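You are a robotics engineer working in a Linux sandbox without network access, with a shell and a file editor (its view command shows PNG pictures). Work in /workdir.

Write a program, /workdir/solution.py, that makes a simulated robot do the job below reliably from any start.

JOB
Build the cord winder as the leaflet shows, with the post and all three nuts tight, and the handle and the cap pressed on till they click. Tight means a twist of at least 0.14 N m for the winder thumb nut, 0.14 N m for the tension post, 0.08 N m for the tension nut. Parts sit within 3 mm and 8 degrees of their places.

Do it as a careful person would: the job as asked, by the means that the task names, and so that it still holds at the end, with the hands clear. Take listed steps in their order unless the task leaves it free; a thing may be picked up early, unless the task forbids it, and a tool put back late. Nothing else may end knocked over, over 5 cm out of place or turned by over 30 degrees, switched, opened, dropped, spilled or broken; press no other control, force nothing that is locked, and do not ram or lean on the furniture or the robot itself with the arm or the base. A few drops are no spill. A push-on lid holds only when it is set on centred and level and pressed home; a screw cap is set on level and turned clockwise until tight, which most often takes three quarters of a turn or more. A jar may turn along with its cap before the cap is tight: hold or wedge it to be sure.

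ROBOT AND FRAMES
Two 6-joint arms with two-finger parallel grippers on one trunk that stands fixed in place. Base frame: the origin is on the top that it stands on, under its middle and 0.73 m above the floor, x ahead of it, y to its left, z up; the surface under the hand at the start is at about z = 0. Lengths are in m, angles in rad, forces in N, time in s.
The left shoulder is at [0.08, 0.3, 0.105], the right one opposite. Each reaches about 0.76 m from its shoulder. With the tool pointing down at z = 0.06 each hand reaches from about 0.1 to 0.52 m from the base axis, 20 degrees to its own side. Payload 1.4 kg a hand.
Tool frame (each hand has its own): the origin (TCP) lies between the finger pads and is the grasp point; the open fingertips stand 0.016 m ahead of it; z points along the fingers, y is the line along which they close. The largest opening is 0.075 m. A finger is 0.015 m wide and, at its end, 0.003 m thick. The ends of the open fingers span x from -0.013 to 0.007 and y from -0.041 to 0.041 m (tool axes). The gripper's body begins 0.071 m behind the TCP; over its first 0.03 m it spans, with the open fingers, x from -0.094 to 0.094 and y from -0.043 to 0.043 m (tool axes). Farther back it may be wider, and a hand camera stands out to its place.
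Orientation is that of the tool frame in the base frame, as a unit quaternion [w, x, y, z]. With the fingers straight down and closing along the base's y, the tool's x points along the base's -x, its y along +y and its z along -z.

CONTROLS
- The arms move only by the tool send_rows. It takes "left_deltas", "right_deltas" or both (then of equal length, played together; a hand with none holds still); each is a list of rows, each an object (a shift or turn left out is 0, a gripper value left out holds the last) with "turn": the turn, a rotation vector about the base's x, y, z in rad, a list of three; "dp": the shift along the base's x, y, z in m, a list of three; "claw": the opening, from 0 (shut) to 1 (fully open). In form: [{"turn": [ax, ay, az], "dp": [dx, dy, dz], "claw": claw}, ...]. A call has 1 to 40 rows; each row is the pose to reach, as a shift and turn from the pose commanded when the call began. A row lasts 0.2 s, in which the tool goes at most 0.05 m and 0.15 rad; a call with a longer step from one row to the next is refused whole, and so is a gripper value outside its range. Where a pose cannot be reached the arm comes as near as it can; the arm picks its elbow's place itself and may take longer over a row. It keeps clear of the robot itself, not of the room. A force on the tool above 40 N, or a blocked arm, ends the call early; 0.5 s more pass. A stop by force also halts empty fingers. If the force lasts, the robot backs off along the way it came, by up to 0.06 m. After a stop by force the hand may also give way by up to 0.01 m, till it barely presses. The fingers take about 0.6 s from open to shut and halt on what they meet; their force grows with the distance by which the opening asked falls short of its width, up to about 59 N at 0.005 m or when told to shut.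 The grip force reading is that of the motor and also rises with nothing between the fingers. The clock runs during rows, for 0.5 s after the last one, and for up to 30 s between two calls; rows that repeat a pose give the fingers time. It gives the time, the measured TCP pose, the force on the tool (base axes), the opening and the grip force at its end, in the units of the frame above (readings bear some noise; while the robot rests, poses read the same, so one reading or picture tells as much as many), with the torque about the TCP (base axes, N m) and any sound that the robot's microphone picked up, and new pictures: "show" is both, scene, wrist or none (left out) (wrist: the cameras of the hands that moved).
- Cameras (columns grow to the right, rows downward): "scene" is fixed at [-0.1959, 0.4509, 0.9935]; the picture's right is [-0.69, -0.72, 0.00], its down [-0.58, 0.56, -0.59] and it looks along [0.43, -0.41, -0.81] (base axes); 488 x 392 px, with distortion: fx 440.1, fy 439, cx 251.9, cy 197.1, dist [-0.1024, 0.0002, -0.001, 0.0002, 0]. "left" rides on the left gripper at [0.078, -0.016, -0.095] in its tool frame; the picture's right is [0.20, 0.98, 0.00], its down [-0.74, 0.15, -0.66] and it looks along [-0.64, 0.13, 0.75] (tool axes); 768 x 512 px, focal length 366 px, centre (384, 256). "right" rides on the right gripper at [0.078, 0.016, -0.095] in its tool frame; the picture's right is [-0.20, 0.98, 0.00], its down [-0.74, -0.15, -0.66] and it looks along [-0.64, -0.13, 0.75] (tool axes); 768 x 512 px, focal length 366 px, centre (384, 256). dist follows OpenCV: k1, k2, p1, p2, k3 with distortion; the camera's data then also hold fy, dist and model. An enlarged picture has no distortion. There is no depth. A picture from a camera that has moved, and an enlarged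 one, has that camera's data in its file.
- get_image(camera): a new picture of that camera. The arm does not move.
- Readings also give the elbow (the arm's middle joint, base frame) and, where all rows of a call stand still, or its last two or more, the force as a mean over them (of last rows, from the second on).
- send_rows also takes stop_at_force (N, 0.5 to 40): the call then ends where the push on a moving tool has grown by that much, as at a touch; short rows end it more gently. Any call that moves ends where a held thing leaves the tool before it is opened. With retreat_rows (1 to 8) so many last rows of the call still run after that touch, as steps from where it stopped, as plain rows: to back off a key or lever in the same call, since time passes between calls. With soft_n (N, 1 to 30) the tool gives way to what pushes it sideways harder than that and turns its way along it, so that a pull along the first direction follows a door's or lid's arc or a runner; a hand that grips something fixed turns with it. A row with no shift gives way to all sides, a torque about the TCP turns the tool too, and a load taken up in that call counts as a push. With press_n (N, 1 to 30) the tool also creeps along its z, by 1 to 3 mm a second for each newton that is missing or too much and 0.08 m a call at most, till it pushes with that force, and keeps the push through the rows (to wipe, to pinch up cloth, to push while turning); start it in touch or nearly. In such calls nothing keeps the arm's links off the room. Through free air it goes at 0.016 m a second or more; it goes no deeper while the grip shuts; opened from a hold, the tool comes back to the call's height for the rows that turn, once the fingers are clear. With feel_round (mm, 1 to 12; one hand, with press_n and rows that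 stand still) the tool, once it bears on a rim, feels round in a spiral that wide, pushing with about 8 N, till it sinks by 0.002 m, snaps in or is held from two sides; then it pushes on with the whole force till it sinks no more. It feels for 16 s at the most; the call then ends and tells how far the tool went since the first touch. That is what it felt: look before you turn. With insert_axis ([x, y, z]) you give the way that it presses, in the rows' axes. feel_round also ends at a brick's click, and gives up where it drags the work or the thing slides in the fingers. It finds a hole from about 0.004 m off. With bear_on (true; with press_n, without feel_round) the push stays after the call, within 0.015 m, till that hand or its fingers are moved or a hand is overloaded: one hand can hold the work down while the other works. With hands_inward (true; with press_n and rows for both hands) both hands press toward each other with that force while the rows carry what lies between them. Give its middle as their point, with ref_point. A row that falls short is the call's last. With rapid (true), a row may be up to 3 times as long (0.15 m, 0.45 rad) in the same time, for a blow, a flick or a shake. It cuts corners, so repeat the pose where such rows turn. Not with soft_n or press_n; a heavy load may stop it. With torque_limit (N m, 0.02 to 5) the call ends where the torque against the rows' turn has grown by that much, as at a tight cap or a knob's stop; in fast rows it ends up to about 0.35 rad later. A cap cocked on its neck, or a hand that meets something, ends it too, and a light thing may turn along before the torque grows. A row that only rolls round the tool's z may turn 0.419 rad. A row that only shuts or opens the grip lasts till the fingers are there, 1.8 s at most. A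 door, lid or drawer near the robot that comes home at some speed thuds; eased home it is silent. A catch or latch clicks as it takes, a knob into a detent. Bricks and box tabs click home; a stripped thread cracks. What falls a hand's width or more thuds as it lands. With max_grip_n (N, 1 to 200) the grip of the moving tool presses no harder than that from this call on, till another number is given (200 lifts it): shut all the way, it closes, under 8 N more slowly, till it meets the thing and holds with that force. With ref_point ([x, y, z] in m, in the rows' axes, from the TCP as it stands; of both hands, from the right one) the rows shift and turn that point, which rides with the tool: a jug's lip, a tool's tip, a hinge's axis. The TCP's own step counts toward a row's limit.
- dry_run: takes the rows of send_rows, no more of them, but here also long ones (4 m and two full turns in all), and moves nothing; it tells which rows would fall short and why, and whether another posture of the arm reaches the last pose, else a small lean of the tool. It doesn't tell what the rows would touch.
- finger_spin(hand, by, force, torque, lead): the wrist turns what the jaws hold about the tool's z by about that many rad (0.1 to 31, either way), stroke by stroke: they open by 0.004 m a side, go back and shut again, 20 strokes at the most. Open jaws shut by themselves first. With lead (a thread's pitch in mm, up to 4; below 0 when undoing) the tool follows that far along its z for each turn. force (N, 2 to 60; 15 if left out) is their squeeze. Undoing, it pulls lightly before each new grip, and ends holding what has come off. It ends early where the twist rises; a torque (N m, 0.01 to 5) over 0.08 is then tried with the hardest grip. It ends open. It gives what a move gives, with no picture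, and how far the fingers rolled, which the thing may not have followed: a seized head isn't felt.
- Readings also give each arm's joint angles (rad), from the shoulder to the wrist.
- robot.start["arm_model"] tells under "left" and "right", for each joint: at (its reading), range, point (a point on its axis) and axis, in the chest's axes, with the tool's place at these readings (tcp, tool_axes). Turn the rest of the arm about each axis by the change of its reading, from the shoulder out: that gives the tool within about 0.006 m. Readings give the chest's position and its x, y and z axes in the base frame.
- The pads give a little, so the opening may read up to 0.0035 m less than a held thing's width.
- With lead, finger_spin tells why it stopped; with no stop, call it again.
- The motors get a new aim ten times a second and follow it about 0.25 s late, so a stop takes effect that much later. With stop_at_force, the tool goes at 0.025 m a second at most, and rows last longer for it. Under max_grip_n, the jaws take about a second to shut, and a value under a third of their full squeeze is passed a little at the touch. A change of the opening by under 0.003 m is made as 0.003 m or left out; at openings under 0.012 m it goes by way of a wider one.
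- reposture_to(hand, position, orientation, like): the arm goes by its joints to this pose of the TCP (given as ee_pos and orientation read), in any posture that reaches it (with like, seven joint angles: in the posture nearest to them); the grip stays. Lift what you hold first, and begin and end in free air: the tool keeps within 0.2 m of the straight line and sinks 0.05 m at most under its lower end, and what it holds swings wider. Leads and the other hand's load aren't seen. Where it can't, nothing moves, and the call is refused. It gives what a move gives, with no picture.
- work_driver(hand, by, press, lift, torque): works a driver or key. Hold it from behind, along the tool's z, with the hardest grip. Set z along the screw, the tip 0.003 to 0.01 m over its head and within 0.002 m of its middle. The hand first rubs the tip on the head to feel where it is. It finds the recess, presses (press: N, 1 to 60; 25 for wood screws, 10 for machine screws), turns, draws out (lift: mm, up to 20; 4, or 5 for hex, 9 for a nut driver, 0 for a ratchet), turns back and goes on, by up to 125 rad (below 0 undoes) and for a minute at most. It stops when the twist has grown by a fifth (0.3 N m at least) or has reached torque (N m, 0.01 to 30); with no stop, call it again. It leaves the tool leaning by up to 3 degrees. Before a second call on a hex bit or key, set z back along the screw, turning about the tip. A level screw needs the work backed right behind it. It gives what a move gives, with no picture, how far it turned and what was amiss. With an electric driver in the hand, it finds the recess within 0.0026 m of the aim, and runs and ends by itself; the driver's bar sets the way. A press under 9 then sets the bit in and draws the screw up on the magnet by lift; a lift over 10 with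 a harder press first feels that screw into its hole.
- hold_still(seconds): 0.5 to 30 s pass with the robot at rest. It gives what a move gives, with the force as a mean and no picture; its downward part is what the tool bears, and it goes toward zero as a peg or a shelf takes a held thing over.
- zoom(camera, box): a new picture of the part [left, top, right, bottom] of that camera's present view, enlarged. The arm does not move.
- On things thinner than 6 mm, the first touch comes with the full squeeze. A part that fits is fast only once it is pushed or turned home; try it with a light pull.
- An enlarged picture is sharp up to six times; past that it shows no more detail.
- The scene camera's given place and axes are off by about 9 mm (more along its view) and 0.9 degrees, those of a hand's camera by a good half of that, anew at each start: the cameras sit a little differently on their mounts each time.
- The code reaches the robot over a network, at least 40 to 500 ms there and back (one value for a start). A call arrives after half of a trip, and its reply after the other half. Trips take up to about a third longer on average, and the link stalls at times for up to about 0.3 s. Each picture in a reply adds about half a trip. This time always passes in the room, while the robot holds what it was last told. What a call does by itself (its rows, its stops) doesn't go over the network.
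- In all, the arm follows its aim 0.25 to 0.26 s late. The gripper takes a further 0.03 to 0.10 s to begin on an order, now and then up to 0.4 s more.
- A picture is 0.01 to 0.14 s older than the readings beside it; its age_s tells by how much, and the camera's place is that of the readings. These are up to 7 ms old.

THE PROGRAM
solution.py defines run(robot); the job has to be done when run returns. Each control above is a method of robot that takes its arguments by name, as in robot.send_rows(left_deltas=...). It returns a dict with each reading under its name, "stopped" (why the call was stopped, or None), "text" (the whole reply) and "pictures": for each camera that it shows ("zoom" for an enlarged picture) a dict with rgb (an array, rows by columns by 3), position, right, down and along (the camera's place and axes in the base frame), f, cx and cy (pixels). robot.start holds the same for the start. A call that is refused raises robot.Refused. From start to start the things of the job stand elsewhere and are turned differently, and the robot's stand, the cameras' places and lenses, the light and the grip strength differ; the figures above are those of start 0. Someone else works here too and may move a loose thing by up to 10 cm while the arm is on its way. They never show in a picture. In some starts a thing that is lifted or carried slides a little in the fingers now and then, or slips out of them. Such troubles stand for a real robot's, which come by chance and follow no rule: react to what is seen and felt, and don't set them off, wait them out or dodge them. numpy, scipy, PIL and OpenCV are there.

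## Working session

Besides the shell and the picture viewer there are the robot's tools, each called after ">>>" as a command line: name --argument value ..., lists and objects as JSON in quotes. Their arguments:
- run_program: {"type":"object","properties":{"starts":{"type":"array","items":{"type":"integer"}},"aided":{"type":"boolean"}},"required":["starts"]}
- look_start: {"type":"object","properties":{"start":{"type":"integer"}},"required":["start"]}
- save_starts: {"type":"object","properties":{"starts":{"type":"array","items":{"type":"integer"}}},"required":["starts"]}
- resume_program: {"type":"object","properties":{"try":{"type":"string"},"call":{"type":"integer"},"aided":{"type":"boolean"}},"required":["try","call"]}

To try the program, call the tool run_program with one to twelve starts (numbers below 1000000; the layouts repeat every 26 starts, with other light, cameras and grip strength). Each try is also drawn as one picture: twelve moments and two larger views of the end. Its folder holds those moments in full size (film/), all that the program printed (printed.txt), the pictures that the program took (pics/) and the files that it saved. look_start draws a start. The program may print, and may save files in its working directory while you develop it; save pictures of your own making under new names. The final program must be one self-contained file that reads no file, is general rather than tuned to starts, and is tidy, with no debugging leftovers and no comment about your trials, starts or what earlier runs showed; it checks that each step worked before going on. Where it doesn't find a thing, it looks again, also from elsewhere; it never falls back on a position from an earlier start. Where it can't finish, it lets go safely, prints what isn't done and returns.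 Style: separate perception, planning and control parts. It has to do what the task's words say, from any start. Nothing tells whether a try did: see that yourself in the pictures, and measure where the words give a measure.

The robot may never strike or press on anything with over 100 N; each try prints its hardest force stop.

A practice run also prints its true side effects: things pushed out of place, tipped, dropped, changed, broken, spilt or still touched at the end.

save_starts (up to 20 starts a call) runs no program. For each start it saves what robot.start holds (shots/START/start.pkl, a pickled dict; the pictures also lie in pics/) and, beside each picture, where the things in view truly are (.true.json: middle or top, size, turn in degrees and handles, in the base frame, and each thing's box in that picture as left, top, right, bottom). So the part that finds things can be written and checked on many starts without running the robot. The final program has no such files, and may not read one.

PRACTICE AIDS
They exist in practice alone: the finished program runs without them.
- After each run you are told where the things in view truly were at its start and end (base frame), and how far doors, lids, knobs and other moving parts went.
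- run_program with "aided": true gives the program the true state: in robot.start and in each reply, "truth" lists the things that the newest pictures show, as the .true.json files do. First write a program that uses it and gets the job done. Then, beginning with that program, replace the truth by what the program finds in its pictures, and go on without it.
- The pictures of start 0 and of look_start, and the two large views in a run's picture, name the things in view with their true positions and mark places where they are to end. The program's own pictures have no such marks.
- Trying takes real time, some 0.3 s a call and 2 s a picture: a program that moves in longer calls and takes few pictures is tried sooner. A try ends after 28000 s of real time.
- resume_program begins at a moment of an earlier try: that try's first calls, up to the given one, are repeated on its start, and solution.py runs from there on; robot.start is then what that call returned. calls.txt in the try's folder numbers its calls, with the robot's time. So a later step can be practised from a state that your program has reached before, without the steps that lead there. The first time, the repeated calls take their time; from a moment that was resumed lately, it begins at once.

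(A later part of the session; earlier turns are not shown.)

```bash
cd /workdir && cat src/h_control.py src/i_rig.py
```

```text
# ======================================================================================
# Control: the arms
# ======================================================================================

class Trouble(Exception):
    """A step did not go as planned; the job looks again and tries anew."""


class Arm:
    """Moves one arm by its joints, making up for their friction, and keeps what it last read."""

    STIFFNESS = np.array([100.0, 120.0, 100.0, 10.0, 10.0, 10.0])
    ROW_SHIFT, ROW_TURN, ROWS = 0.048, 0.145, 40

    def __init__(self, robot, model):
        self.robot, self.model, self.side, self.kinematics = robot, model, model.side, model.kinematics
        self.q, self.lag, self.reply = self.kinematics.from_reply(robot.start), np.zeros(6), robot.start
        self.aim, self.sent, self.way, self.heard, self.squeezing = None, None, np.zeros(6), "", False

    @staticmethod
    def drag(q):
        """By how much each joint trails its command; friction grows with the load on it."""
        reach = 0.264 * np.sin(q[1]) + 0.25 * np.cos(q[1] + q[2] - 0.24)
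        return np.array([5, max(33 * reach - 1, 4), 9.3, 5 + 6 * abs(q[1:4].sum()), 5 + 6 * abs(q[4]), 6.3]) * 1e-3

    @property
    def gap(self):
        return self.reply[self.side + "_finger_gap"]

    @property
    def force(self):
        return np.array(self.reply[self.side + "_contact_force"])

    @property
    def hand(self):
        return self.model.hand(self.q, self.lag)

    def read(self, reply, path=()):
        """Take in a reply; the joints are taken to have come there along the path."""
        q = self.kinematics.from_reply(reply)
        trail = np.array([self.q, *path]) if len(path) else np.array([self.q, q])
        steps = np.diff(trail, axis=0)
        share = np.abs(steps) + 1e-9
        for step in steps + (q - trail[-1]) * share / share.sum(0):
            self.lag = np.clip(self.lag - step / TrueArm.PLAY, -1, 1)
        self.q, self.reply = q, reply

    @property
    def twist(self):
        """The moment with which the hand turns what it holds clockwise, as seen from above."""
        return self.reply[self.side + "_moment"][2]

    def reposture(self, q):
        """Let the robot go to the joint angles by itself, which also makes its command known."""
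        T = self.kinematics.forward(q)
        T[:3, 3] = np.round(T[:3, 3], 4)
        x, y, z, w = Rotation.from_matrix(T[:3, :3]).as_quat()
        try:
            reply = self.robot.reposture_to(hand=self.side, position=T[:3, 3].tolist(), orientation=[w, x, y, z])
        except self.robot.Refused:
            self.aim = self.q
        else:
            self.read(reply)
            self.aim = np.array(q)
        self.way, self.sent = np.zeros(6), self.kinematics.forward(self.aim)

    def command(self, aims, path=(), claw=None, **options):
        """Send joint commands as rows, splitting the steps that are too long and rounding them as the robot does."""
        if self.aim is None:
            self.reposture(self.q)
        rows, last = [], self.aim
        for aim in np.clip(aims, self.kinematics.lower + 0.004, self.kinematics.upper - 0.004):
            step = difference(self.kinematics.forward(aim), self.kinematics.forward(last))
            turn = max(np.linalg.norm(step[3:]), np.abs(aim - last).max())
            count = int(max(np.linalg.norm(step[:3]) / self.ROW_SHIFT, turn / self.ROW_TURN)) + 1
            rows, last = [*rows, *np.linspace(last, aim, count + 1)[1:]], aim
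        while rows:
            steps = np.array([difference(T, self.sent) for T in self.kinematics.forward(np.array(rows[:self.ROWS]))])
            steps = np.c_[steps[:, :3].round(4), steps[:, 3:].round(3)]
            count = next((i for i, step in enumerate(steps) if np.linalg.norm(step[3:]) > 2.9), len(steps))
            deltas = [{"dp": step[:3].tolist(), "turn": step[3:].tolist()} for step in steps[:count]]
            if claw is not None:
                deltas[0]["claw"], self.squeezing = float(np.clip(claw / FULL_OPENING, 0, 1)), claw == 0
            try:
                reply = self.robot.send_rows(**{self.side + "_deltas": deltas}, **options)
            except self.robot.Refused as refusal:
                self.aim = None
                raise Trouble(f"a move of the {self.side} arm was refused: {refusal}") from None
            self.aim, self.sent, rows = rows[count - 1], nudged(self.sent, steps[count - 1]), rows[count:]
            self.heard += str(reply.get("heard", ""))
            if reply["stopped"]:
                self.read(reply)
                self.aim = None
                raise Trouble(f"the {self.side} arm was stopped: {reply['stopped']}")
        self.read(reply, path)

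    def follow(self, path, push=0.0, **options):
        """Run through readings, one for each row, each joint commanded ahead by its friction."""
        aims, last = [], self.q
        for q in path:
            moving = np.abs(q - last) > 4e-4
            self.way, last = np.where(moving, np.sign(q - last), self.way), np.where(moving, q, last)
            aims.append(q + self.way * self.drag(q))
        self.command(np.array(aims) + push, path, **options)

    def move(self, waypoints, speed=1.0, **options):
        """Run the joints straight from one waypoint to the next, slowing down at each."""
        path, last = [], self.q
        for q in waypoints:
            poses = self.kinematics.forward(np.linspace(last, q, 9))
            steps = np.array([difference(b, a) for a, b in zip(poses, poses[1:])])
            rows = 8 * max(np.linalg.norm(steps[:, :3], axis=1).max() / 0.042, np.linalg.norm(steps[:, 3:], axis=1).max() / 0.13)
            path += [last + share * (q - last) for share in eased(rows / speed)]
            last = q
        self.follow(path, **options)

    def line(self, goal, pace, start=None):
        """Readings that take the true hand straight to a pose, by about pace metres a row."""
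        start = self.model.hand(self.q) if start is None else start
        step = difference(goal, start)
        rows = max(np.linalg.norm(step[:3]) / pace, np.linalg.norm(step[3:]) / 0.12)
        path = self.model.solve(np.array([nudged(start, share * step) for share in eased(rows)]))
        if self.kinematics.margin(path).min() < 0:
            raise Trouble(f"the {self.side} arm cannot reach that far")
        return path

    def glide(self, goal, pace=15 * MM, **options):
        self.follow(self.line(goal, pace), **options)

    def withdraw(self, lift, draw=0.0):
        """Rise straight, then draw back along the fingers."""
        top = backed_off(self.hand, lift)
        self.follow([*self.line(top, 10 * MM), *(self.line(backed_off(top, 0, draw), 15 * MM, top) if draw else ())])

    def rise(self, most):
        """Go straight up as far as the arm can, up to a height."""
        heights = np.linspace(most, 0, 7)[:-1]
        able = self.kinematics.margin(self.model.solve(np.array([backed_off(self.hand, height) for height in heights]))) > 0.02
        if able.any():
            self.withdraw(heights[able.argmax()])

    def touch_down(self, T, point, expected, most):
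        """Sink slowly from the pose T till a point of the hand's frame is held up. Gives how far it got, or None."""
        for depth in np.arange(expected + 5 * MM, most + 5 * MM, 3 * MM):
            self.glide(shifted(T, -depth * EZ), 2.5 * MM)
            sunk = (apply(T, point) - apply(self.hand, point))[2]
            if sunk < depth - 3.8 * MM:
                return sunk
        return None

    def settle(self, T, point):
        """Make up for what a point of the hand's frame has fallen short of the pose T. Gives what is left of that."""
        for _ in range(3):
            miss = apply(T, point) - apply(self.hand, point)
            if np.linalg.norm(miss[:2]) < 1.8 * MM and miss[2] > -1.2 * MM or miss[2] < -6 * MM:
                break
            self.glide(shifted(T, 0.3 * miss))
        return apply(T, point) - apply(self.hand, point)

    def wound(self, q, point, wrench):
        """By how much the joints' commands must lead for the hand to exert a force at a point, and a moment."""
        return self.model.sensitivity(q, self.lag, point)[:, :6].T @ wrench / self.STIFFNESS

    def exert(self, point, force=(0, 0, 0), moment=(0, 0, 0)):
        lead = self.wound(self.q, point, np.r_[force, moment])
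        self.command([self.q + lead + np.clip(lead, -self.drag(self.q), self.drag(self.q))] * 2)

    def relax(self):
        self.way = np.zeros(6)
        self.command([self.q])

    def circle(self, hand, axis, start, end, force=0.0, **options):
        """Turn the hand's pose about a vertical axis from one angle to another, pressing down with a force."""
        turns = start + (end - start) * eased(abs(end - start) / 0.135)
        path = self.model.solve(hinged(twist(EZ, axis), turns) @ hand)
        push = np.array([self.wound(q, axis, np.r_[0, 0, -force, 0, 0, 0]) for q in path])
        self.follow(path, push, **options)

    def trim(self, point, target, tolerance, tries=6):
        """Bring a point of the hand's frame over a target, moving only the wrist, whose steps are the finest."""
        for _ in range(tries):
            now = apply(self.hand, point)
            if np.linalg.norm((target - now)[:2]) < tolerance:
                break
            step = np.zeros(6)
            step[3:5] = np.linalg.solve(self.model.sensitivity(self.q, self.lag, now)[:2, 3:5], (target - now)[:2])
            step[np.abs(step) < 0.45 * tolerance / Body.LEVERS] = 0
            self.way = np.sign(step)
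            self.command([self.q + step + self.way * (self.drag(self.q) + TrueArm.PLAY * (self.way * self.lag + 1))])

    def set_gap(self, gap):
        self.command([self.q if self.aim is None else self.aim], claw=gap, max_grip_n=200)

    def grip(self, force):
        self.command([self.q if self.aim is None else self.aim], claw=0.0, max_grip_n=force)

    def view(self):
        reply = self.robot.get_image(camera=self.side)
        return View(self.model, self.q, self.lag, self.gap, Picture(reply["pictures"][self.side]))

    def enlarged(self, view, point, radius):
        """An enlarged picture of what lies within a radius of a point."""
        seen = apply(inv(view.camera), point)
        size = np.array([view.picture.width, view.picture.height])
        half = np.clip(view.picture.f * radius / max(seen[2], 0.03), 43, 255) * np.array([1.5, 1])
        middle = np.clip(view.picture.project(seen), half, size - half)
        reply = self.robot.zoom(camera=self.side, box=np.r_[middle - half, middle + half].astype(int).tolist())
        return Picture(reply["pictures"]["zoom"])


def eased(rows):
    """The shares of a way at the ends of about so many rows, beginning and ending slowly."""
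    count = int(np.ceil(rows + 2.2)) if rows > 0.8 else 1 + int(rows > 0.3)
    paces = np.minimum(np.minimum(np.arange(1, count + 1) * 0.45, np.arange(count, 0, -1) ** 1.5 * 0.17), 1)
    return np.cumsum(paces) / paces.sum()


# ======================================================================================
# Control: getting about and looking
# ======================================================================================

class Rig:
    """Both arms in the room. One of them works at a time, while the other is parked."""

    NARROW = 15 * MM
    # Joint angles of the right arm, mirrored for the left one.
    PARKED = np.array([0, -0.45, 0.4, -0.1, 0, 0])
    FIRST_VIEWS = np.array([[0.3, -0.2, -0.1, -0.1, 0.6, -1.9], [0.75, -0.55, 0.45, -0.1, 0, 0],
                            [1.05, -0.4, 0.2, -0.15, -0.6, 1.9], [0.55, -0.35, 0.1, -0.15, -0.8, 1.9]])

    def __init__(self, robot):
        self.calibration = Calibration(robot.start)
        self.arms = {side: Arm(robot, model) for side, model in self.calibration.arms.items()}
        self.room = Room([Thing(POLE, np.eye(4))] + [Thing(SHOULDER, upright(*arm.kinematics.origin[:2])) for arm in self.arms.values()])
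        self.postures = {side: random_postures(arm.model) for side, arm in self.arms.items()}
        self.working, self.hold, self.troubled, self.last_view = None, None, False, {}

    @staticmethod
    def sided(arm, q):
        return q * (1 if arm.side == "right" else np.array([-1, 1, 1, 1, -1, -1]))

    def other(self, arm):
        return self.arms["left" if arm.side == "right" else "right"]

    def room_of(self, arm):
        """The room with the other arm parked in it."""
        return Room([*self.room.things, Thing(FOLDED_ARM, upright(*self.other(arm).kinematics.origin[:2]))])

    def body(self, arm, gap=0.0, load=None, without=()):
        return Body(arm.model, self.room_of(arm).without(*without), max(gap, arm.gap), load)

    def use(self, arm):
        if self.working not in (None, arm):
            self.park(self.working)
        self.working = arm

    def park(self, arm):
        self.travel(arm, self.PARKED)
        self.working = None

    def travel(self, arm, q, gap=None, load=None, without=()):
        """Go to joint angles by a free route, setting the fingers to a gap on the way."""
        route = self.body(arm, gap or 0.0, load, without).route(arm.q, q)
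        if route is None:
            raise Trouble(f"there is no free way for the {arm.side} arm")
        arm.move(route, claw=gap)

    def look(self, arm):
        self.last_view[arm.side] = view = arm.view()
        DEV.view(self, view)  #DEV
        return view

    def listen(self):
        for arm in self.arms.values():
            arm.heard = ""

    def clicked(self):
        """Whether something has clicked since the robot began to listen."""
        return any(word in arm.heard for arm in self.arms.values() for word in ("snap", "click"))

    def first_views(self, arm, yaw):
        """Look over the middle of the table from near the shoulder, turned by a yaw."""
        views = []
        self.use(arm)
        for q, gap in zip(self.sided(arm, self.FIRST_VIEWS + [yaw, 0, 0, 0, 0, 0]), (30 * MM, self.NARROW, FULL_OPENING, self.NARROW)):
            route = first_reachable(self.body(arm, gap), arm.q, q[None])
            if route:
                arm.move(route, claw=gap)
                views.append(self.look(arm))
        return views

    def get_bearings(self):
        """Find the plate, the leaflet, the board and the arms' errors. Gives the leaflet's stand and the views taken."""
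        for arm in self.arms.values():
            arm.reposture(self.PARKED)
        views, stand, unseen = [], None, [Thing(LOW_THINGS, np.eye(4))]
        for arm in self.arms.values():
            own = []
            for yaw in (0, 0.3, -0.3, 0.6):
                own += self.first_views(arm, yaw)
                arm.model.mount, support = fit_mount(own[-4:]) if own else (arm.model.mount, 0.0)
                waiting = own if support > 0.35 else []
                for _ in range(2):
                    waiting = [view for view in waiting if not sight_plate(self.calibration, view)]
                if stand is None and own:
                    stand = find_leaflet(views + own)
                    if stand is not None:
                        unseen.append(Thing(TALL_THINGS, stand))
                        self.room.things += [Thing(LEAFLET, stand @ LEAFLET_FACE), Thing(BEHIND_LEAFLET, stand), *unseen]
                if support > 0.35 and stand is not None and self.calibration.plate is not None:
                    break
            else:
                raise Trouble(f"the {arm.side} camera does not show its fingers, the plate and the leaflet")
            self.room.things = [thing for thing in self.room.things if thing.mesh is not PLATE] + [Thing(PLATE, self.calibration.plate)]
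            views += own + self.calibrate(arm, 6)
        self.calibration.anchor()
        stand = next(T for T in (find_leaflet(views[::2]), stand) if T is not None)
        places = {PLATE: self.calibration.plate, LEAFLET: stand @ LEAFLET_FACE, BEHIND_LEAFLET: stand}
        for thing in self.room.things:
            thing.pose = places.get(thing.mesh, thing.pose)
        self.room.things.remove(unseen[1])
        return stand, views

    def calibrate(self, arm, count):
        """Look at the plate from the postures that tell most about the arm."""
        plate, postures, views = self.calibration.plate, self.postures[arm.side], []
        outline = apply(plate, lattice(np.linspace(-150, 120, 6), [-45, 45], [PLATE_TOP]) * MM)
        quality = sharpness(self.last_view[arm.side], postures, outline)
        worth = np.sqrt(np.minimum(quality, 1.3).mean(1)) * ((quality > 0).mean(1) > 0.7)
        choice = np.argsort(-worth * np.random.default_rng(2).uniform(0.7, 1, len(worth)))[:min(300, (worth > 0).sum())]
        self.use(arm)
        choice = choice[self.body(arm).clearance(postures[choice]) > Body.MARGIN + 4 * MM][:80]
        for _ in range(min(count, len(choice))):
            choice = np.array(sorted(choice, key=lambda i: -worth[i] * self.calibration.gain(arm.side, postures[i])))
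            route = first_reachable(self.body(arm), arm.q, postures[choice])
            if route is None:
                break
            arm.move(route)
            choice = choice[np.abs(postures[choice] - route[-1]).max(1) > 0.01]
            views.append(self.look(arm))
            sight_plate(self.calibration, views[-1])
        return views

    def look_at(self, point, radius, avoid=(), axis=None):
        """Bring a camera near a point, looking from none of the directions to avoid. Gives its arm and the view."""
        def remoteness(arm):
            distance = np.linalg.norm((arm.kinematics.origin - point)[:2])
            return max(distance, 0.45) - 0.01 * (arm is self.working) + 0.001 * distance

        for arm in sorted(self.arms.values(), key=remoteness):
            body = self.body(arm, self.NARROW)
            route = first_reachable(body, arm.q, viewing_postures(body, arm.q, point, radius, avoid, axis))
            if route:
                self.use(arm)
                arm.move(route, claw=self.NARROW)
                return arm, self.look(arm)
        raise Trouble("no camera can be brought near enough")

    def sight_board(self, view):
        """Improve the calibration with the board's edges, if the view shows enough of them."""
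        for board in (thing for thing in self.room.things if thing.mesh is BOARD):
            spread = 9 * self.calibration.doubt(view, board.middle) + spread_of(3 * MM, 0.5 * DEG)
            fit = fit_in_view(view, BOARD, board.pose, spread, (16, 11, 7, 4, 2.5, 2), count=900)
            DEV.say('  board sup %.2f vis %.2f' % (fit.support, fit.visible), difference(view.camera @ fit.pose, board.pose) * DEV.U6)  #DEV
            if fit.support > 0.45 and fit.visible > 0.3:
                self.calibration.add(view, fit, 0.0)

    def height_doubt(self, view, point):
        """How far off the view may be in the height of a point."""
        up = view.camera[2, :3]
        return 1.5 * np.sqrt(up @ self.calibration.doubt(view, point)[:3, :3] @ up) + 0.5 * MM

    def misplacement(self, view, load=()):
        """The motion that takes things on the plate from where they are to where this view shows them."""
        plate, back = self.calibration.plate, inv(view.camera)
        near = [thing for thing in (*self.room.things, *load) if thing.kind and np.linalg.norm(thing.middle - plate[:3, 3]) < 0.22]
        fit = fit_in_view(view, PLATE, plate, 9 * self.calibration.doubt(view, plate[:3, 3]), (7, 5, 3, 2, 2),
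                          others=[(thing.mesh, back @ thing.pose) for thing in near], count=1000)
        if fit.support < 0.4:
            return np.eye(4)
        self.calibration.add(view, fit)
        return view.camera @ fit.pose @ inv(plate)
```

```bash
cd /workdir && cat src/i_survey.py src/j_skills.py
```

```text
class Survey:
    """Keeps the things in the room in step with what the cameras show, and searches for missing parts."""

    POINTS = lattice(np.arange(-0.15, 0.85, 0.03), np.arange(-0.9, 0.8, 0.03), [5 * MM])

    def __init__(self, rig, stand, views):
        self.rig, self.room, self.stand = rig, rig.room, stand
        self.bare = self.tabletop = np.zeros(SEARCH_GRID.shape, bool)
        self.mounted, self.riddles, self.last_known = set(), [], {}
        for view in views:
            self.chart(Scan(view))
        self.seek_board(views)

    def loose(self, kind=None):
        """The parts that are not on the plate's spindles, or those of one kind."""
        return [thing for thing in self.room.things if thing.kind and kind in (None, thing.kind) and thing not in self.mounted]

    def missing(self):
        known = [thing.kind for thing in self.room.things]
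        return {kind for kind in KIT if known.count(kind) < KIT.count(kind)}

    def forget(self, part):
        self.last_known[part.kind] = part.middle
        self.mounted.discard(part)
        if part in self.room.things:
            self.room.things.remove(part)

    def has_board(self):
        return any(thing.mesh is BOARD for thing in self.room.things)

    def seek_board(self, views):
        place = None if self.has_board() else find_board(views)
        if place is not None:
            self.room.things.append(Thing(BOARD, place))

    def chart(self, scan):
        """Note where the table is bare, and from that how far it reaches and where the cones stand."""
        near = SEARCH_GRID.distance_to(scan.view.camera[:3, 3]) < 1.6 * scan.view.camera[2, 3]
        self.bare = self.bare | grown(scan.view.from_above(scan.table.astype(np.float32), SEARCH_GRID) > 0.9, -1) & near
        if grown(self.bare, -2).any():
            self.tabletop = tabletop_of(self.bare)
            self.room.things = [thing for thing in self.room.things if thing.mesh is not CONE]
            self.room.things += possible_cones(self.stand, grown(self.bare, 1), self.tabletop)

    def notice(self, arm, view):
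        """Forget the parts that a view shows to be gone, and find those that are missing. Gives the scan."""
        scan = Scan(view)
        self.chart(scan)
        self.seek_board([view])
        for part in self.loose():
            if scan.lacks(part, self.rig.room_of(arm).without(part).things):
                DEV.say('  gone', part.kind.name, part.middle * 1e3)  #DEV
                self.forget(part)
        if self.missing():
            scan.compare(self.rig.room_of(arm).things, self.tabletop)
        blobs = blobs_of(scan.strange)
        while blobs and self.missing():
            blob = blobs.pop(0) & scan.strange
            part = self.identify(arm, scan, blob)
            if part:
                self.room.things.append(part)
                scan.explain(part)
                blobs[:0] = blobs_of(grown(grown(blob & scan.strange, -2), 2))
        return scan

    def identify(self, arm, scan, blob):
        """The part that a patch of a view shows, or None; a patch that may be a missing part is kept as a riddle."""
        view, leads = scan.view, scan.leads(blob)
        wanted = {kind: point for kind, point in leads.items() if kind in self.missing()}
        if not wanted:
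            return None
        point = np.mean(list(leads.values()), axis=0)
        direction = unit(view.camera[:3, 3] - point)
        if scan.distance(point) < 0.5 and direction[2] > 0.45:
            radius = max(np.linalg.norm(at - point) + 1.3 * kind.mesh.size for kind, at in leads.items()) + 10 * MM
            picture = arm.enlarged(view, point, radius)
            whole = not (grown(blob, 3) & scan.hand).any() and view.picture.contains(view.pixels(point), 30)
            for guesses, choice in [(resting_guesses, leads), (leaning_guesses, wanted)][:1 + whole]:
                for part in likely_parts(view, picture, choice, self.room.things, guesses):
                    DEV.found(scan, part, guesses, self.is_new(part))  #DEV
                    if scan.bears_out(part) and self.is_new(part):
                        return part
        DEV.say('  riddle', point * 1e3, [k.name.split()[-1] for k in wanted], int(blob.sum() / (scan.scale(point) * MM) ** 2))  #DEV
        self.riddles.append((point, set(wanted), direction))
        return None

    def is_new(self, part):
        return all(np.linalg.norm(other.middle - part.middle) > 0.9 * part.mesh.size for other in self.loose(part.kind))

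    def outlooks(self, arm):
        """High postures over the table, and how well each of them shows each of the survey's points."""
        q = self.rig.postures[arm.side][:3000]
        hands = arm.model.hand(q)[:, :3, 3]
        q = q[self.tabletop[SEARCH_GRID.index(hands)] & (hands[:, 2] > 0.11)]
        shown = [np.clip(sharpness(self.rig.last_view[arm.side], batch, self.POINTS) * 4 - 2.7, 0, 1).astype(np.float16)
                 for batch in np.array_split(q, 30)]
        return q, np.vstack(shown)

    def interest(self, near):
        """How likely a missing part is at each of the survey's points."""
        cells = SEARCH_GRID.index(self.POINTS)
        reach = np.min([np.linalg.norm(self.POINTS - arm.kinematics.origin, axis=1) for arm in self.rig.arms.values()], 0)
        tall = Room(thing for thing in self.room.things if thing.mesh in (SHOULDER, POLE, LEAFLET, BEHIND_LEAFLET))
        able = (reach < 0.8) & (tall.gaps(self.POINTS, 0.0, 10 * MM) > 0) & grown(self.tabletop, 20)[cells]
        likely = np.where(self.tabletop[cells], np.where(grown(self.bare, -1)[cells], 0.15, 1.0), 0.3)
        if near is not None:
            likely = 0.01 * likely + 2 * np.exp(-(np.linalg.norm((self.POINTS - near)[:, :2], axis=1) / 0.11) ** 2)
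        return able * likely

    def look_about(self, outlooks, interest):
        """Take the view that shows most of what is of interest, and lose interest in what it showed."""
        gains = {arm: shown.astype(np.float32) @ interest * (1.3 if arm is self.rig.working else 1) for arm, (_, shown) in outlooks.items()}
        for arm in sorted(gains, key=lambda arm: -gains[arm].max(initial=0)):
            q, shown = outlooks[arm]
            route = first_reachable(self.rig.body(arm, Rig.NARROW), arm.q, q[np.argsort(-gains[arm])[:400]])
            if route:
                self.rig.use(arm)
                arm.move(route, claw=Rig.NARROW)
                scan = self.notice(arm, self.rig.look(arm))
                plain = scan.view.from_above(np.float32(~scan.hidden(self.rig.room_of(arm).things)), SEARCH_GRID)
                interest *= 1 - shown[np.abs(q - route[-1]).sum(1).argmin()] * (0.3 + 0.6 * plain[SEARCH_GRID.index(self.POINTS)])
                return

    def solve_riddle(self, kinds, visited):
        """Look closely at the patch that was most often taken for one of the kinds. Tells whether there was one."""
        def beside(point, riddles):
            return [riddle for riddle in riddles if np.linalg.norm((riddle[0] - point)[:2]) < 25 * MM]

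        riddles = [riddle for riddle in self.riddles if riddle[1] & kinds and len(beside(riddle[0], visited)) < 2
                   and not any(part.kind in riddle[1] and np.linalg.norm(part.middle - riddle[0]) < part.mesh.size for part in self.loose())]
        if not riddles:
            return False
        point = max(riddles, key=lambda riddle: min(len(beside(riddle[0], riddles)), 4) - 5 * len(beside(riddle[0], visited)))[0]
        self.riddles = [riddle for riddle in self.riddles if np.linalg.norm((riddle[0] - point)[:2]) >= 25 * MM]
        avoid = [direction for _, _, direction in beside(point, visited)]
        arm, view = self.rig.look_at(point, 45 * MM, avoid)
        visited.append((point, kinds, unit(view.camera[:3, 3] - point)))
        self.notice(arm, view)
        return True

    def search(self, kinds, near=None, views=30):
        """Look about till none of the kinds is missing, beginning near a point if one is given."""
        outlooks = {arm: self.outlooks(arm) for arm in self.rig.arms.values()}
        interest, visited = self.interest(near), []
        for count in range(views):
            wanted = set(kinds) & self.missing()
            if not wanted:
                break
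            DEV.say(' search', count, [k.name.split()[-1] for k in wanted], 'interest %.1f' % interest.sum())  #DEV
            if count < (6 if near is None else 0) or count % 3 == 2 or not self.solve_riddle(wanted, visited):
                self.look_about(outlooks, interest)

    def inspect(self, part):
        """Look closely at a loose part to learn just how it lies. Tells whether it is there."""
        kind, poll, avoid = part.kind, Poll(part.kind), []
        for _ in range(4):
            lying = kind.blind and abs(part.pose[2, 2]) < 0.5
            arm, view = self.rig.look_at(part.middle, part.mesh.size, avoid, part.pose[:3, 2] if lying else None)
            avoid.append(unit(view.camera[:3, 3] - part.middle))
            self.notice(arm, view)
            if part not in self.room.things:
                return False
            picture, others = arm.enlarged(view, part.middle, part.mesh.size + 16 * MM), self.room.without(part).things
            fits = search_part(view, picture, kind, part.middle, 16 * MM, others)
            if not fits or fits[0].support < 0.45 or at_rest(view, kind, view.camera @ fits[0].pose, others) is None:
                fits += search_part(view, picture, kind, part.middle, 12 * MM, others, leaning_guesses)
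            fits = sorted((fit for fit in fits if fit.visible > 0.5), key=lambda fit: -fit.evidence)
            unsure = fits and kind.blind and abs(bore_contrast(picture, kind, fits[0].pose)[1]) < 0.3
            poll.add(view, fits, 0.1 if unsure else 1.0)
            DEV.inspected(view, part, fits, poll)  #DEV
            if poll.votes:
                part.pose, lead = poll.result()
                if lead > 0.12:
                    return True
        if sum(weight for _, weight in poll.votes) < 0.15:
            self.forget(part)
        return part in self.room.things


# ======================================================================================
# Control: taking, leaving and fitting parts
# ======================================================================================

class Hold:
    """A part in a hand."""

    def __init__(self, rig, arm, part, grasp):
        self.rig, self.arm, self.part, self.kind, self.grasp = rig, arm, part, part.kind, grasp
        self.origin, rig.hold = part.pose, self
        rig.room.things.remove(part)

    @classmethod
    def take(cls, rig, part, taking):
        """Grip a loose part and lift it."""
        arm = cls.reach_for(rig, part, taking)
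        hold = cls.close(rig, arm, part, taking.grasp)
        arm.withdraw(Taking.LIFT, Taking.DRAW)
        return hold

    @classmethod
    def shove(cls, rig, part, taking, way):
        """Slide a loose part along a way with the shut fingers."""
        arm = cls.reach_for(rig, part, taking)
        arm.glide(shifted(part.pose @ taking.grasp.hand, 1.1 * way), 4 * MM)
        part.pose = shifted(part.pose, way)
        arm.glide(shifted(arm.hand, 4 * MM * (EZ - unit(way))))
        arm.withdraw(Taking.LIFT, Taking.DRAW)

    @classmethod
    def reach_for(cls, rig, part, taking):
        """Go over a loose part, look at it once more and come down, feeling for the ground if it is near. Gives the arm."""
        arm, grasp, others = rig.arms[taking.arm.side], taking.grasp, rig.room.without(part).things
        below = room_below(part, grasp, taking.gap, ground_of(part, others))
        view = cls.hover(rig, arm, part, taking)
        rig.sight_board(view)
        picture = arm.enlarged(view, part.middle, part.mesh.size + 14 * MM)
        fit = refit_part(view, picture, part, 13 * MM, others, rig.height_doubt(view, part.middle))
        DEV.note('refit', view, part=part, fit=fit)  #DEV
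        if fit.support < 0.3:
            raise Trouble(f"the {part.kind.name} is not where it was")
        part.pose = view.camera @ fit.pose
        cls.come_down(arm, part, grasp)
        sunk = arm.touch_down(part.pose @ grasp.hand, Grasp.PAD, below, 9 * MM) if below < 4.5 * MM else None
        DEV.say('  touch below %.1f' % (below * 1e3), sunk and sunk * 1e3, arm.force)  #DEV
        if sunk is not None:
            if sunk < below - 7 * MM:
                raise Trouble(f"the fingers met something over the {part.kind.name}")
            part.pose = along_sight(view, part.pose, part.middle, below - sunk)
            arm.glide(shifted(part.pose @ grasp.hand, -min(below, 0.7 * MM) * EZ))
        return arm

    @staticmethod
    def hover(rig, arm, part, taking):
        rig.use(arm)
        rig.travel(arm, arm.model.solve(backed_off(part.pose @ taking.grasp.hand, Taking.LIFT, Taking.DRAW)), taking.gap)
        return rig.look(arm)

    @staticmethod
    def come_down(arm, part, grasp):
        goal = part.pose @ grasp.hand
        arm.glide(backed_off(goal, Taking.LIFT + 2 * MM), 10 * MM)
        arm.trim(Grasp.PAD, apply(goal, Grasp.PAD), 1.5 * MM, 2)
        arm.glide(goal, 7 * MM)
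        if (apply(arm.hand, Grasp.PAD) - apply(goal, Grasp.PAD))[2] > 7 * MM:
            raise Trouble(f"the fingers met something over the {part.kind.name}")

    @classmethod
    def close(cls, rig, arm, part, grasp):
        miss = arm.settle(part.pose @ grasp.hand, Grasp.PAD)
        arm.grip(part.kind.squeeze)
        DEV.say('  closed gap %.1f of %.1f' % (arm.gap * 1e3, grasp.width * 1e3), miss * 1e3, arm.force)  #DEV
        if not -4.5 * MM < arm.gap - grasp.width < 2.5 * MM:
            raise Trouble(f"the fingers did not close on the {part.kind.name}")
        return cls(rig, arm, part, grasp.closed(inv(part.pose) @ arm.hand))

    @property
    def pose(self):
        return self.arm.hand @ inv(self.grasp.hand)

    @property
    def foot(self):
        """The middle of the part's lower end, in the hand's frame."""
        return apply(inv(self.grasp.hand), self.kind.height * EZ * (self.pose[2, 2] < 0))

    def is_held(self):
        return self.arm.gap > max(self.grasp.width - 9 * MM, 0.25 * self.grasp.width)

    def look(self):
        """Find how the part sits between the fingers. Gives the view."""
        if not self.is_held():
            raise Trouble(f"the {self.kind.name} has slipped out")
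        view = self.rig.look(self.arm)
        picture = self.arm.enlarged(view, apply(self.pose, self.part.mesh.centre), self.part.mesh.size + 6 * MM)
        fit = fit_load(view, picture, self.kind, self.grasp.hand)
        DEV.say('  load sup %.2f' % fit.support, difference(self.arm.model.mount @ fit.pose, inv(self.grasp.hand)) * DEV.U6)  #DEV
        DEV.note('load', view, part=self.part, fit=fit, hand=self.grasp.hand)  #DEV
        if fit.support > 0.25:
            self.grasp = Grasp(self.kind, inv(self.arm.model.mount @ fit.pose), self.grasp.width)
        return view

    def carry_over(self, goal):
        """Carry the part to the lift above the best pose of a goal. Gives that pose."""
        cost, T = goal.best(self.arm.model, self.rig.room_of(self.arm), self.grasp)
        if cost == np.inf:
            cost, T = goal.best(self.arm.model, self.rig.room_of(self.arm), self.grasp, -3 * MM)
        if cost == np.inf:
            raise Trouble(f"the {self.kind.name} cannot be left as it is held")
        self.rig.travel(self.arm, self.arm.model.solve(shifted(T, goal.lift * EZ) @ self.grasp.hand), load=self.grasp.load)
        return T

    def glide(self, T, pace=15 * MM):
        self.arm.glide(T @ self.grasp.hand, pace)

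    def release(self):
        self.arm.relax()
        self.arm.set_gap(min(self.grasp.width + Grasp.ROOM_TO_LEAVE + MM, FULL_OPENING))

    def let_go(self, lift, T=None):
        """Leave the part, which then is at the pose T if that is known better than the hand tells."""
        self.part.pose = self.pose if T is None else T
        self.release()
        self.rig.hold = None
        self.rig.room.things.append(self.part)
        self.arm.withdraw(lift)

    def set_down(self, goal):
        T = self.carry_over(goal)
        self.look()
        self.glide(shifted(T, 6 * MM * EZ))
        self.arm.touch_down(T @ self.grasp.hand, self.foot, -MM, 7 * MM)
        self.let_go(goal.lift, self.kind.grounded(self.pose, self.kind.bottom(T)))

    def gauge(self, view, T):
        """Correct how deep the part is thought to sit in the hand, by standing it where its pose is known to be T."""
        self.glide(shifted(T, 7 * MM * EZ), 8 * MM)
        sunk = self.arm.touch_down(T @ self.grasp.hand, self.foot, 0.0, 6 * MM)
        DEV.say('  gauge', sunk and sunk * 1e3)  #DEV
        if sunk is not None and abs(sunk) < 6 * MM:
            sight = apply(self.pose, self.part.mesh.centre) - apply(self.arm.hand, view.arm.mount[:3, 3])
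            self.grasp.hand = inv(shifted(self.pose, sight * sunk / min(sight[2], -0.05))) @ self.arm.hand
        self.glide(shifted(T, 4 * MM * EZ))

    def has_tipped(self):
        """Whether a new look shows that the part has turned between the fingers."""
        before = self.grasp.hand[2, :3]
        self.look()
        return angle_between(before, self.grasp.hand[2, :3]) > 9 * DEG

    def height_over(self, T):
        """How high the part's foot is over where it would be in the pose T."""
        return (apply(self.arm.hand, self.foot) - apply(T @ self.grasp.hand, self.foot))[2]

    def poise(self, T):
        """Bring the part down to a pose in free air, its foot truly over its place. Gives how far the arm droops."""
        droop = 0.0
        if not -1.2 * MM < self.height_over(T) < 3 * MM:
            self.glide(shifted(T, 3 * MM * EZ), 8 * MM)
            droop = np.clip(3 * MM - self.height_over(T), -MM, 6 * MM)
            self.glide(shifted(T, droop * EZ), 3 * MM)
        self.arm.trim(self.foot, apply(T @ self.grasp.hand, self.foot), 0.5 * MM, 4)
        return droop

    def lead_through(self, seat, gate, tooth=0.0):
        """Lower the part past a height over its seat at which it may catch. Gives the seat as turned, or None."""
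        random = np.random.default_rng(round(self.arm.reply["clock"]))
        for attempt in range(10 if tooth else 6):
            aim = turned(seat, tooth * ((attempt + 1) // 2) * (-1) ** attempt * EZ)
            if attempt > 1 and not tooth:
                aim = shifted(aim, heading(random.uniform(0, 2 * np.pi)) * 0.35 * MM * attempt)
            droop = self.poise(shifted(aim, (gate + 2.5 * MM) * EZ))
            e0 = apply(self.arm.hand, self.foot) - apply(aim @ self.grasp.hand, self.foot)  #DEV
            self.glide(shifted(aim, (gate + min(droop, 2 * MM) - 7 * MM) * EZ), 2.5 * MM)
            DEV.gate(self, gate, attempt, e0, apply(self.arm.hand, self.foot) - apply(aim @ self.grasp.hand, self.foot), droop)  #DEV
            if self.height_over(aim) < gate - 2.8 * MM:
                return aim
            if self.kind.tips and self.has_tipped():
                break
        return None

    def press_home(self):
        """Press down ever harder till the part clicks. Tells whether it did."""
        arm = self.arm
        arm.grip(200)
        for force in (8, 15, 22, 28, 34, 40, 45):
            if self.rig.clicked() or arm.force[2] > 32:
                break
            arm.exert(self.pose[:3, 3], -force * EZ)
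            DEV.say('  press', force, arm.force, self.pose[2, 3] * 1e3, arm.heard)  #DEV
        return self.rig.clicked()


class Screwing:
    """Turns a part that sits on its thread home, stroke by stroke, and tightens it."""

    def __init__(self, hold, seat, twist):
        self.hold, self.arm, self.axis, self.twist = hold, hold.arm, seat[:3, 3], twist
        self.body = hold.rig.body(hold.arm, hold.grasp.width + Grasp.ROOM_TO_LEAVE + MM)
        self.squeeze = 80 * twist + 4

    def arc_of(self, hand):
        return arc_nearest(screwing_arcs(self.body, hand, self.axis, MM))

    def run(self):
        """Tells whether the part has become tight."""
        arm, kind = self.arm, self.hold.kind
        self.start_thread()
        hand = turned(arm.hand, swing_between(arm.hand[:3, 2], -EZ))
        hand[:3, 3] = self.axis + (kind.waists[0, 1] + 2 * MM + FINGER_TIP[0, 2]) * EZ
        arc = self.arc_of(hand)
        if arc is None:
            raise Trouble(f"there is no room to turn the {kind.name}")
        self.hold.release()
        at, turned_by = np.clip(0, *arc), 0.0
        arm.glide(turned(hand, at * EZ))
        DEV.say('  arc', np.array(arc) / DEG)  #DEV
        while turned_by < 16 * 2 * np.pi:
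            arm.circle(hand, self.axis, at, arc[1])
            arm.grip(self.squeeze)
            if not self.hold.is_held():
                raise Trouble(f"the {kind.name} is not on its thread")
            stiff = self.stroke(hand, arc[1], arc[0])
            turned_by += arc[1] - arc[0]
            self.hold.release()
            at = self.angle_of(hand, arc[0])
            if stiff or turned_by > 7 * 2 * np.pi:
                start = min(arc[0] + 100 * DEG, arc[1])
                arm.circle(hand, self.axis, at, start)
                if self.tighten(hand, start, arc[0]):
                    return True
                self.hold.release()
                at = self.angle_of(hand, start)
        return False

    def angle_of(self, hand, near):
        """By how much the hand is turned from a pose."""
        return near + wrap(azimuth(self.arm.hand[:3, 0]) - azimuth(hand[:3, 0]) - near)

    def start_thread(self):
        """Press lightly while turning the part back and then forward, without letting go of it."""
        hand = shifted(self.arm.hand, (self.axis - self.hold.pose[:3, 3]) * [1, 1, 0])
        arc = self.arc_of(hand)
        if arc and arc[0] <= 0 <= arc[1]:
            self.arm.grip(self.squeeze)
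            self.stroke(hand, 0, arc[1], 2.5)
            self.stroke(hand, arc[1], arc[0], 2.5)

    def stroke(self, hand, start, end, force=1.5):
        """Turn with a light grip, in which a seated part slips. Tells whether the part resisted."""
        try:
            self.arm.circle(hand, self.axis, start, end, force)
        except Trouble:
            DEV.say('  stroke stopped', self.arm.reply['stopped'])  #DEV
            if np.linalg.norm(self.arm.force) > 20:
                raise
            return True
        DEV.stroke(self, hand, end)  #DEV
        return self.arm.twist > 0.07 + 0.35 * self.twist

    def tighten(self, hand, start, end):
        """Turn by small steps with the hardest grip. Tells whether the twist rose well over what makes the part tight."""
        arm, enough, twists = self.arm, 0.11 + 1.8 * self.twist, [0.0]
        arm.grip(200)
        for angle in np.arange(start - 4 * DEG, end, -4 * DEG):
            arm.follow(arm.model.solve(turned(hand, angle * EZ)[None]))
            twists.append(arm.twist)
            DEV.twisted(self, hand, angle)  #DEV
            if twists[-1] > enough or len(twists) > 8 and max(twists) < 0.14:
                break
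        return max(twists) > 0.85 * enough
```

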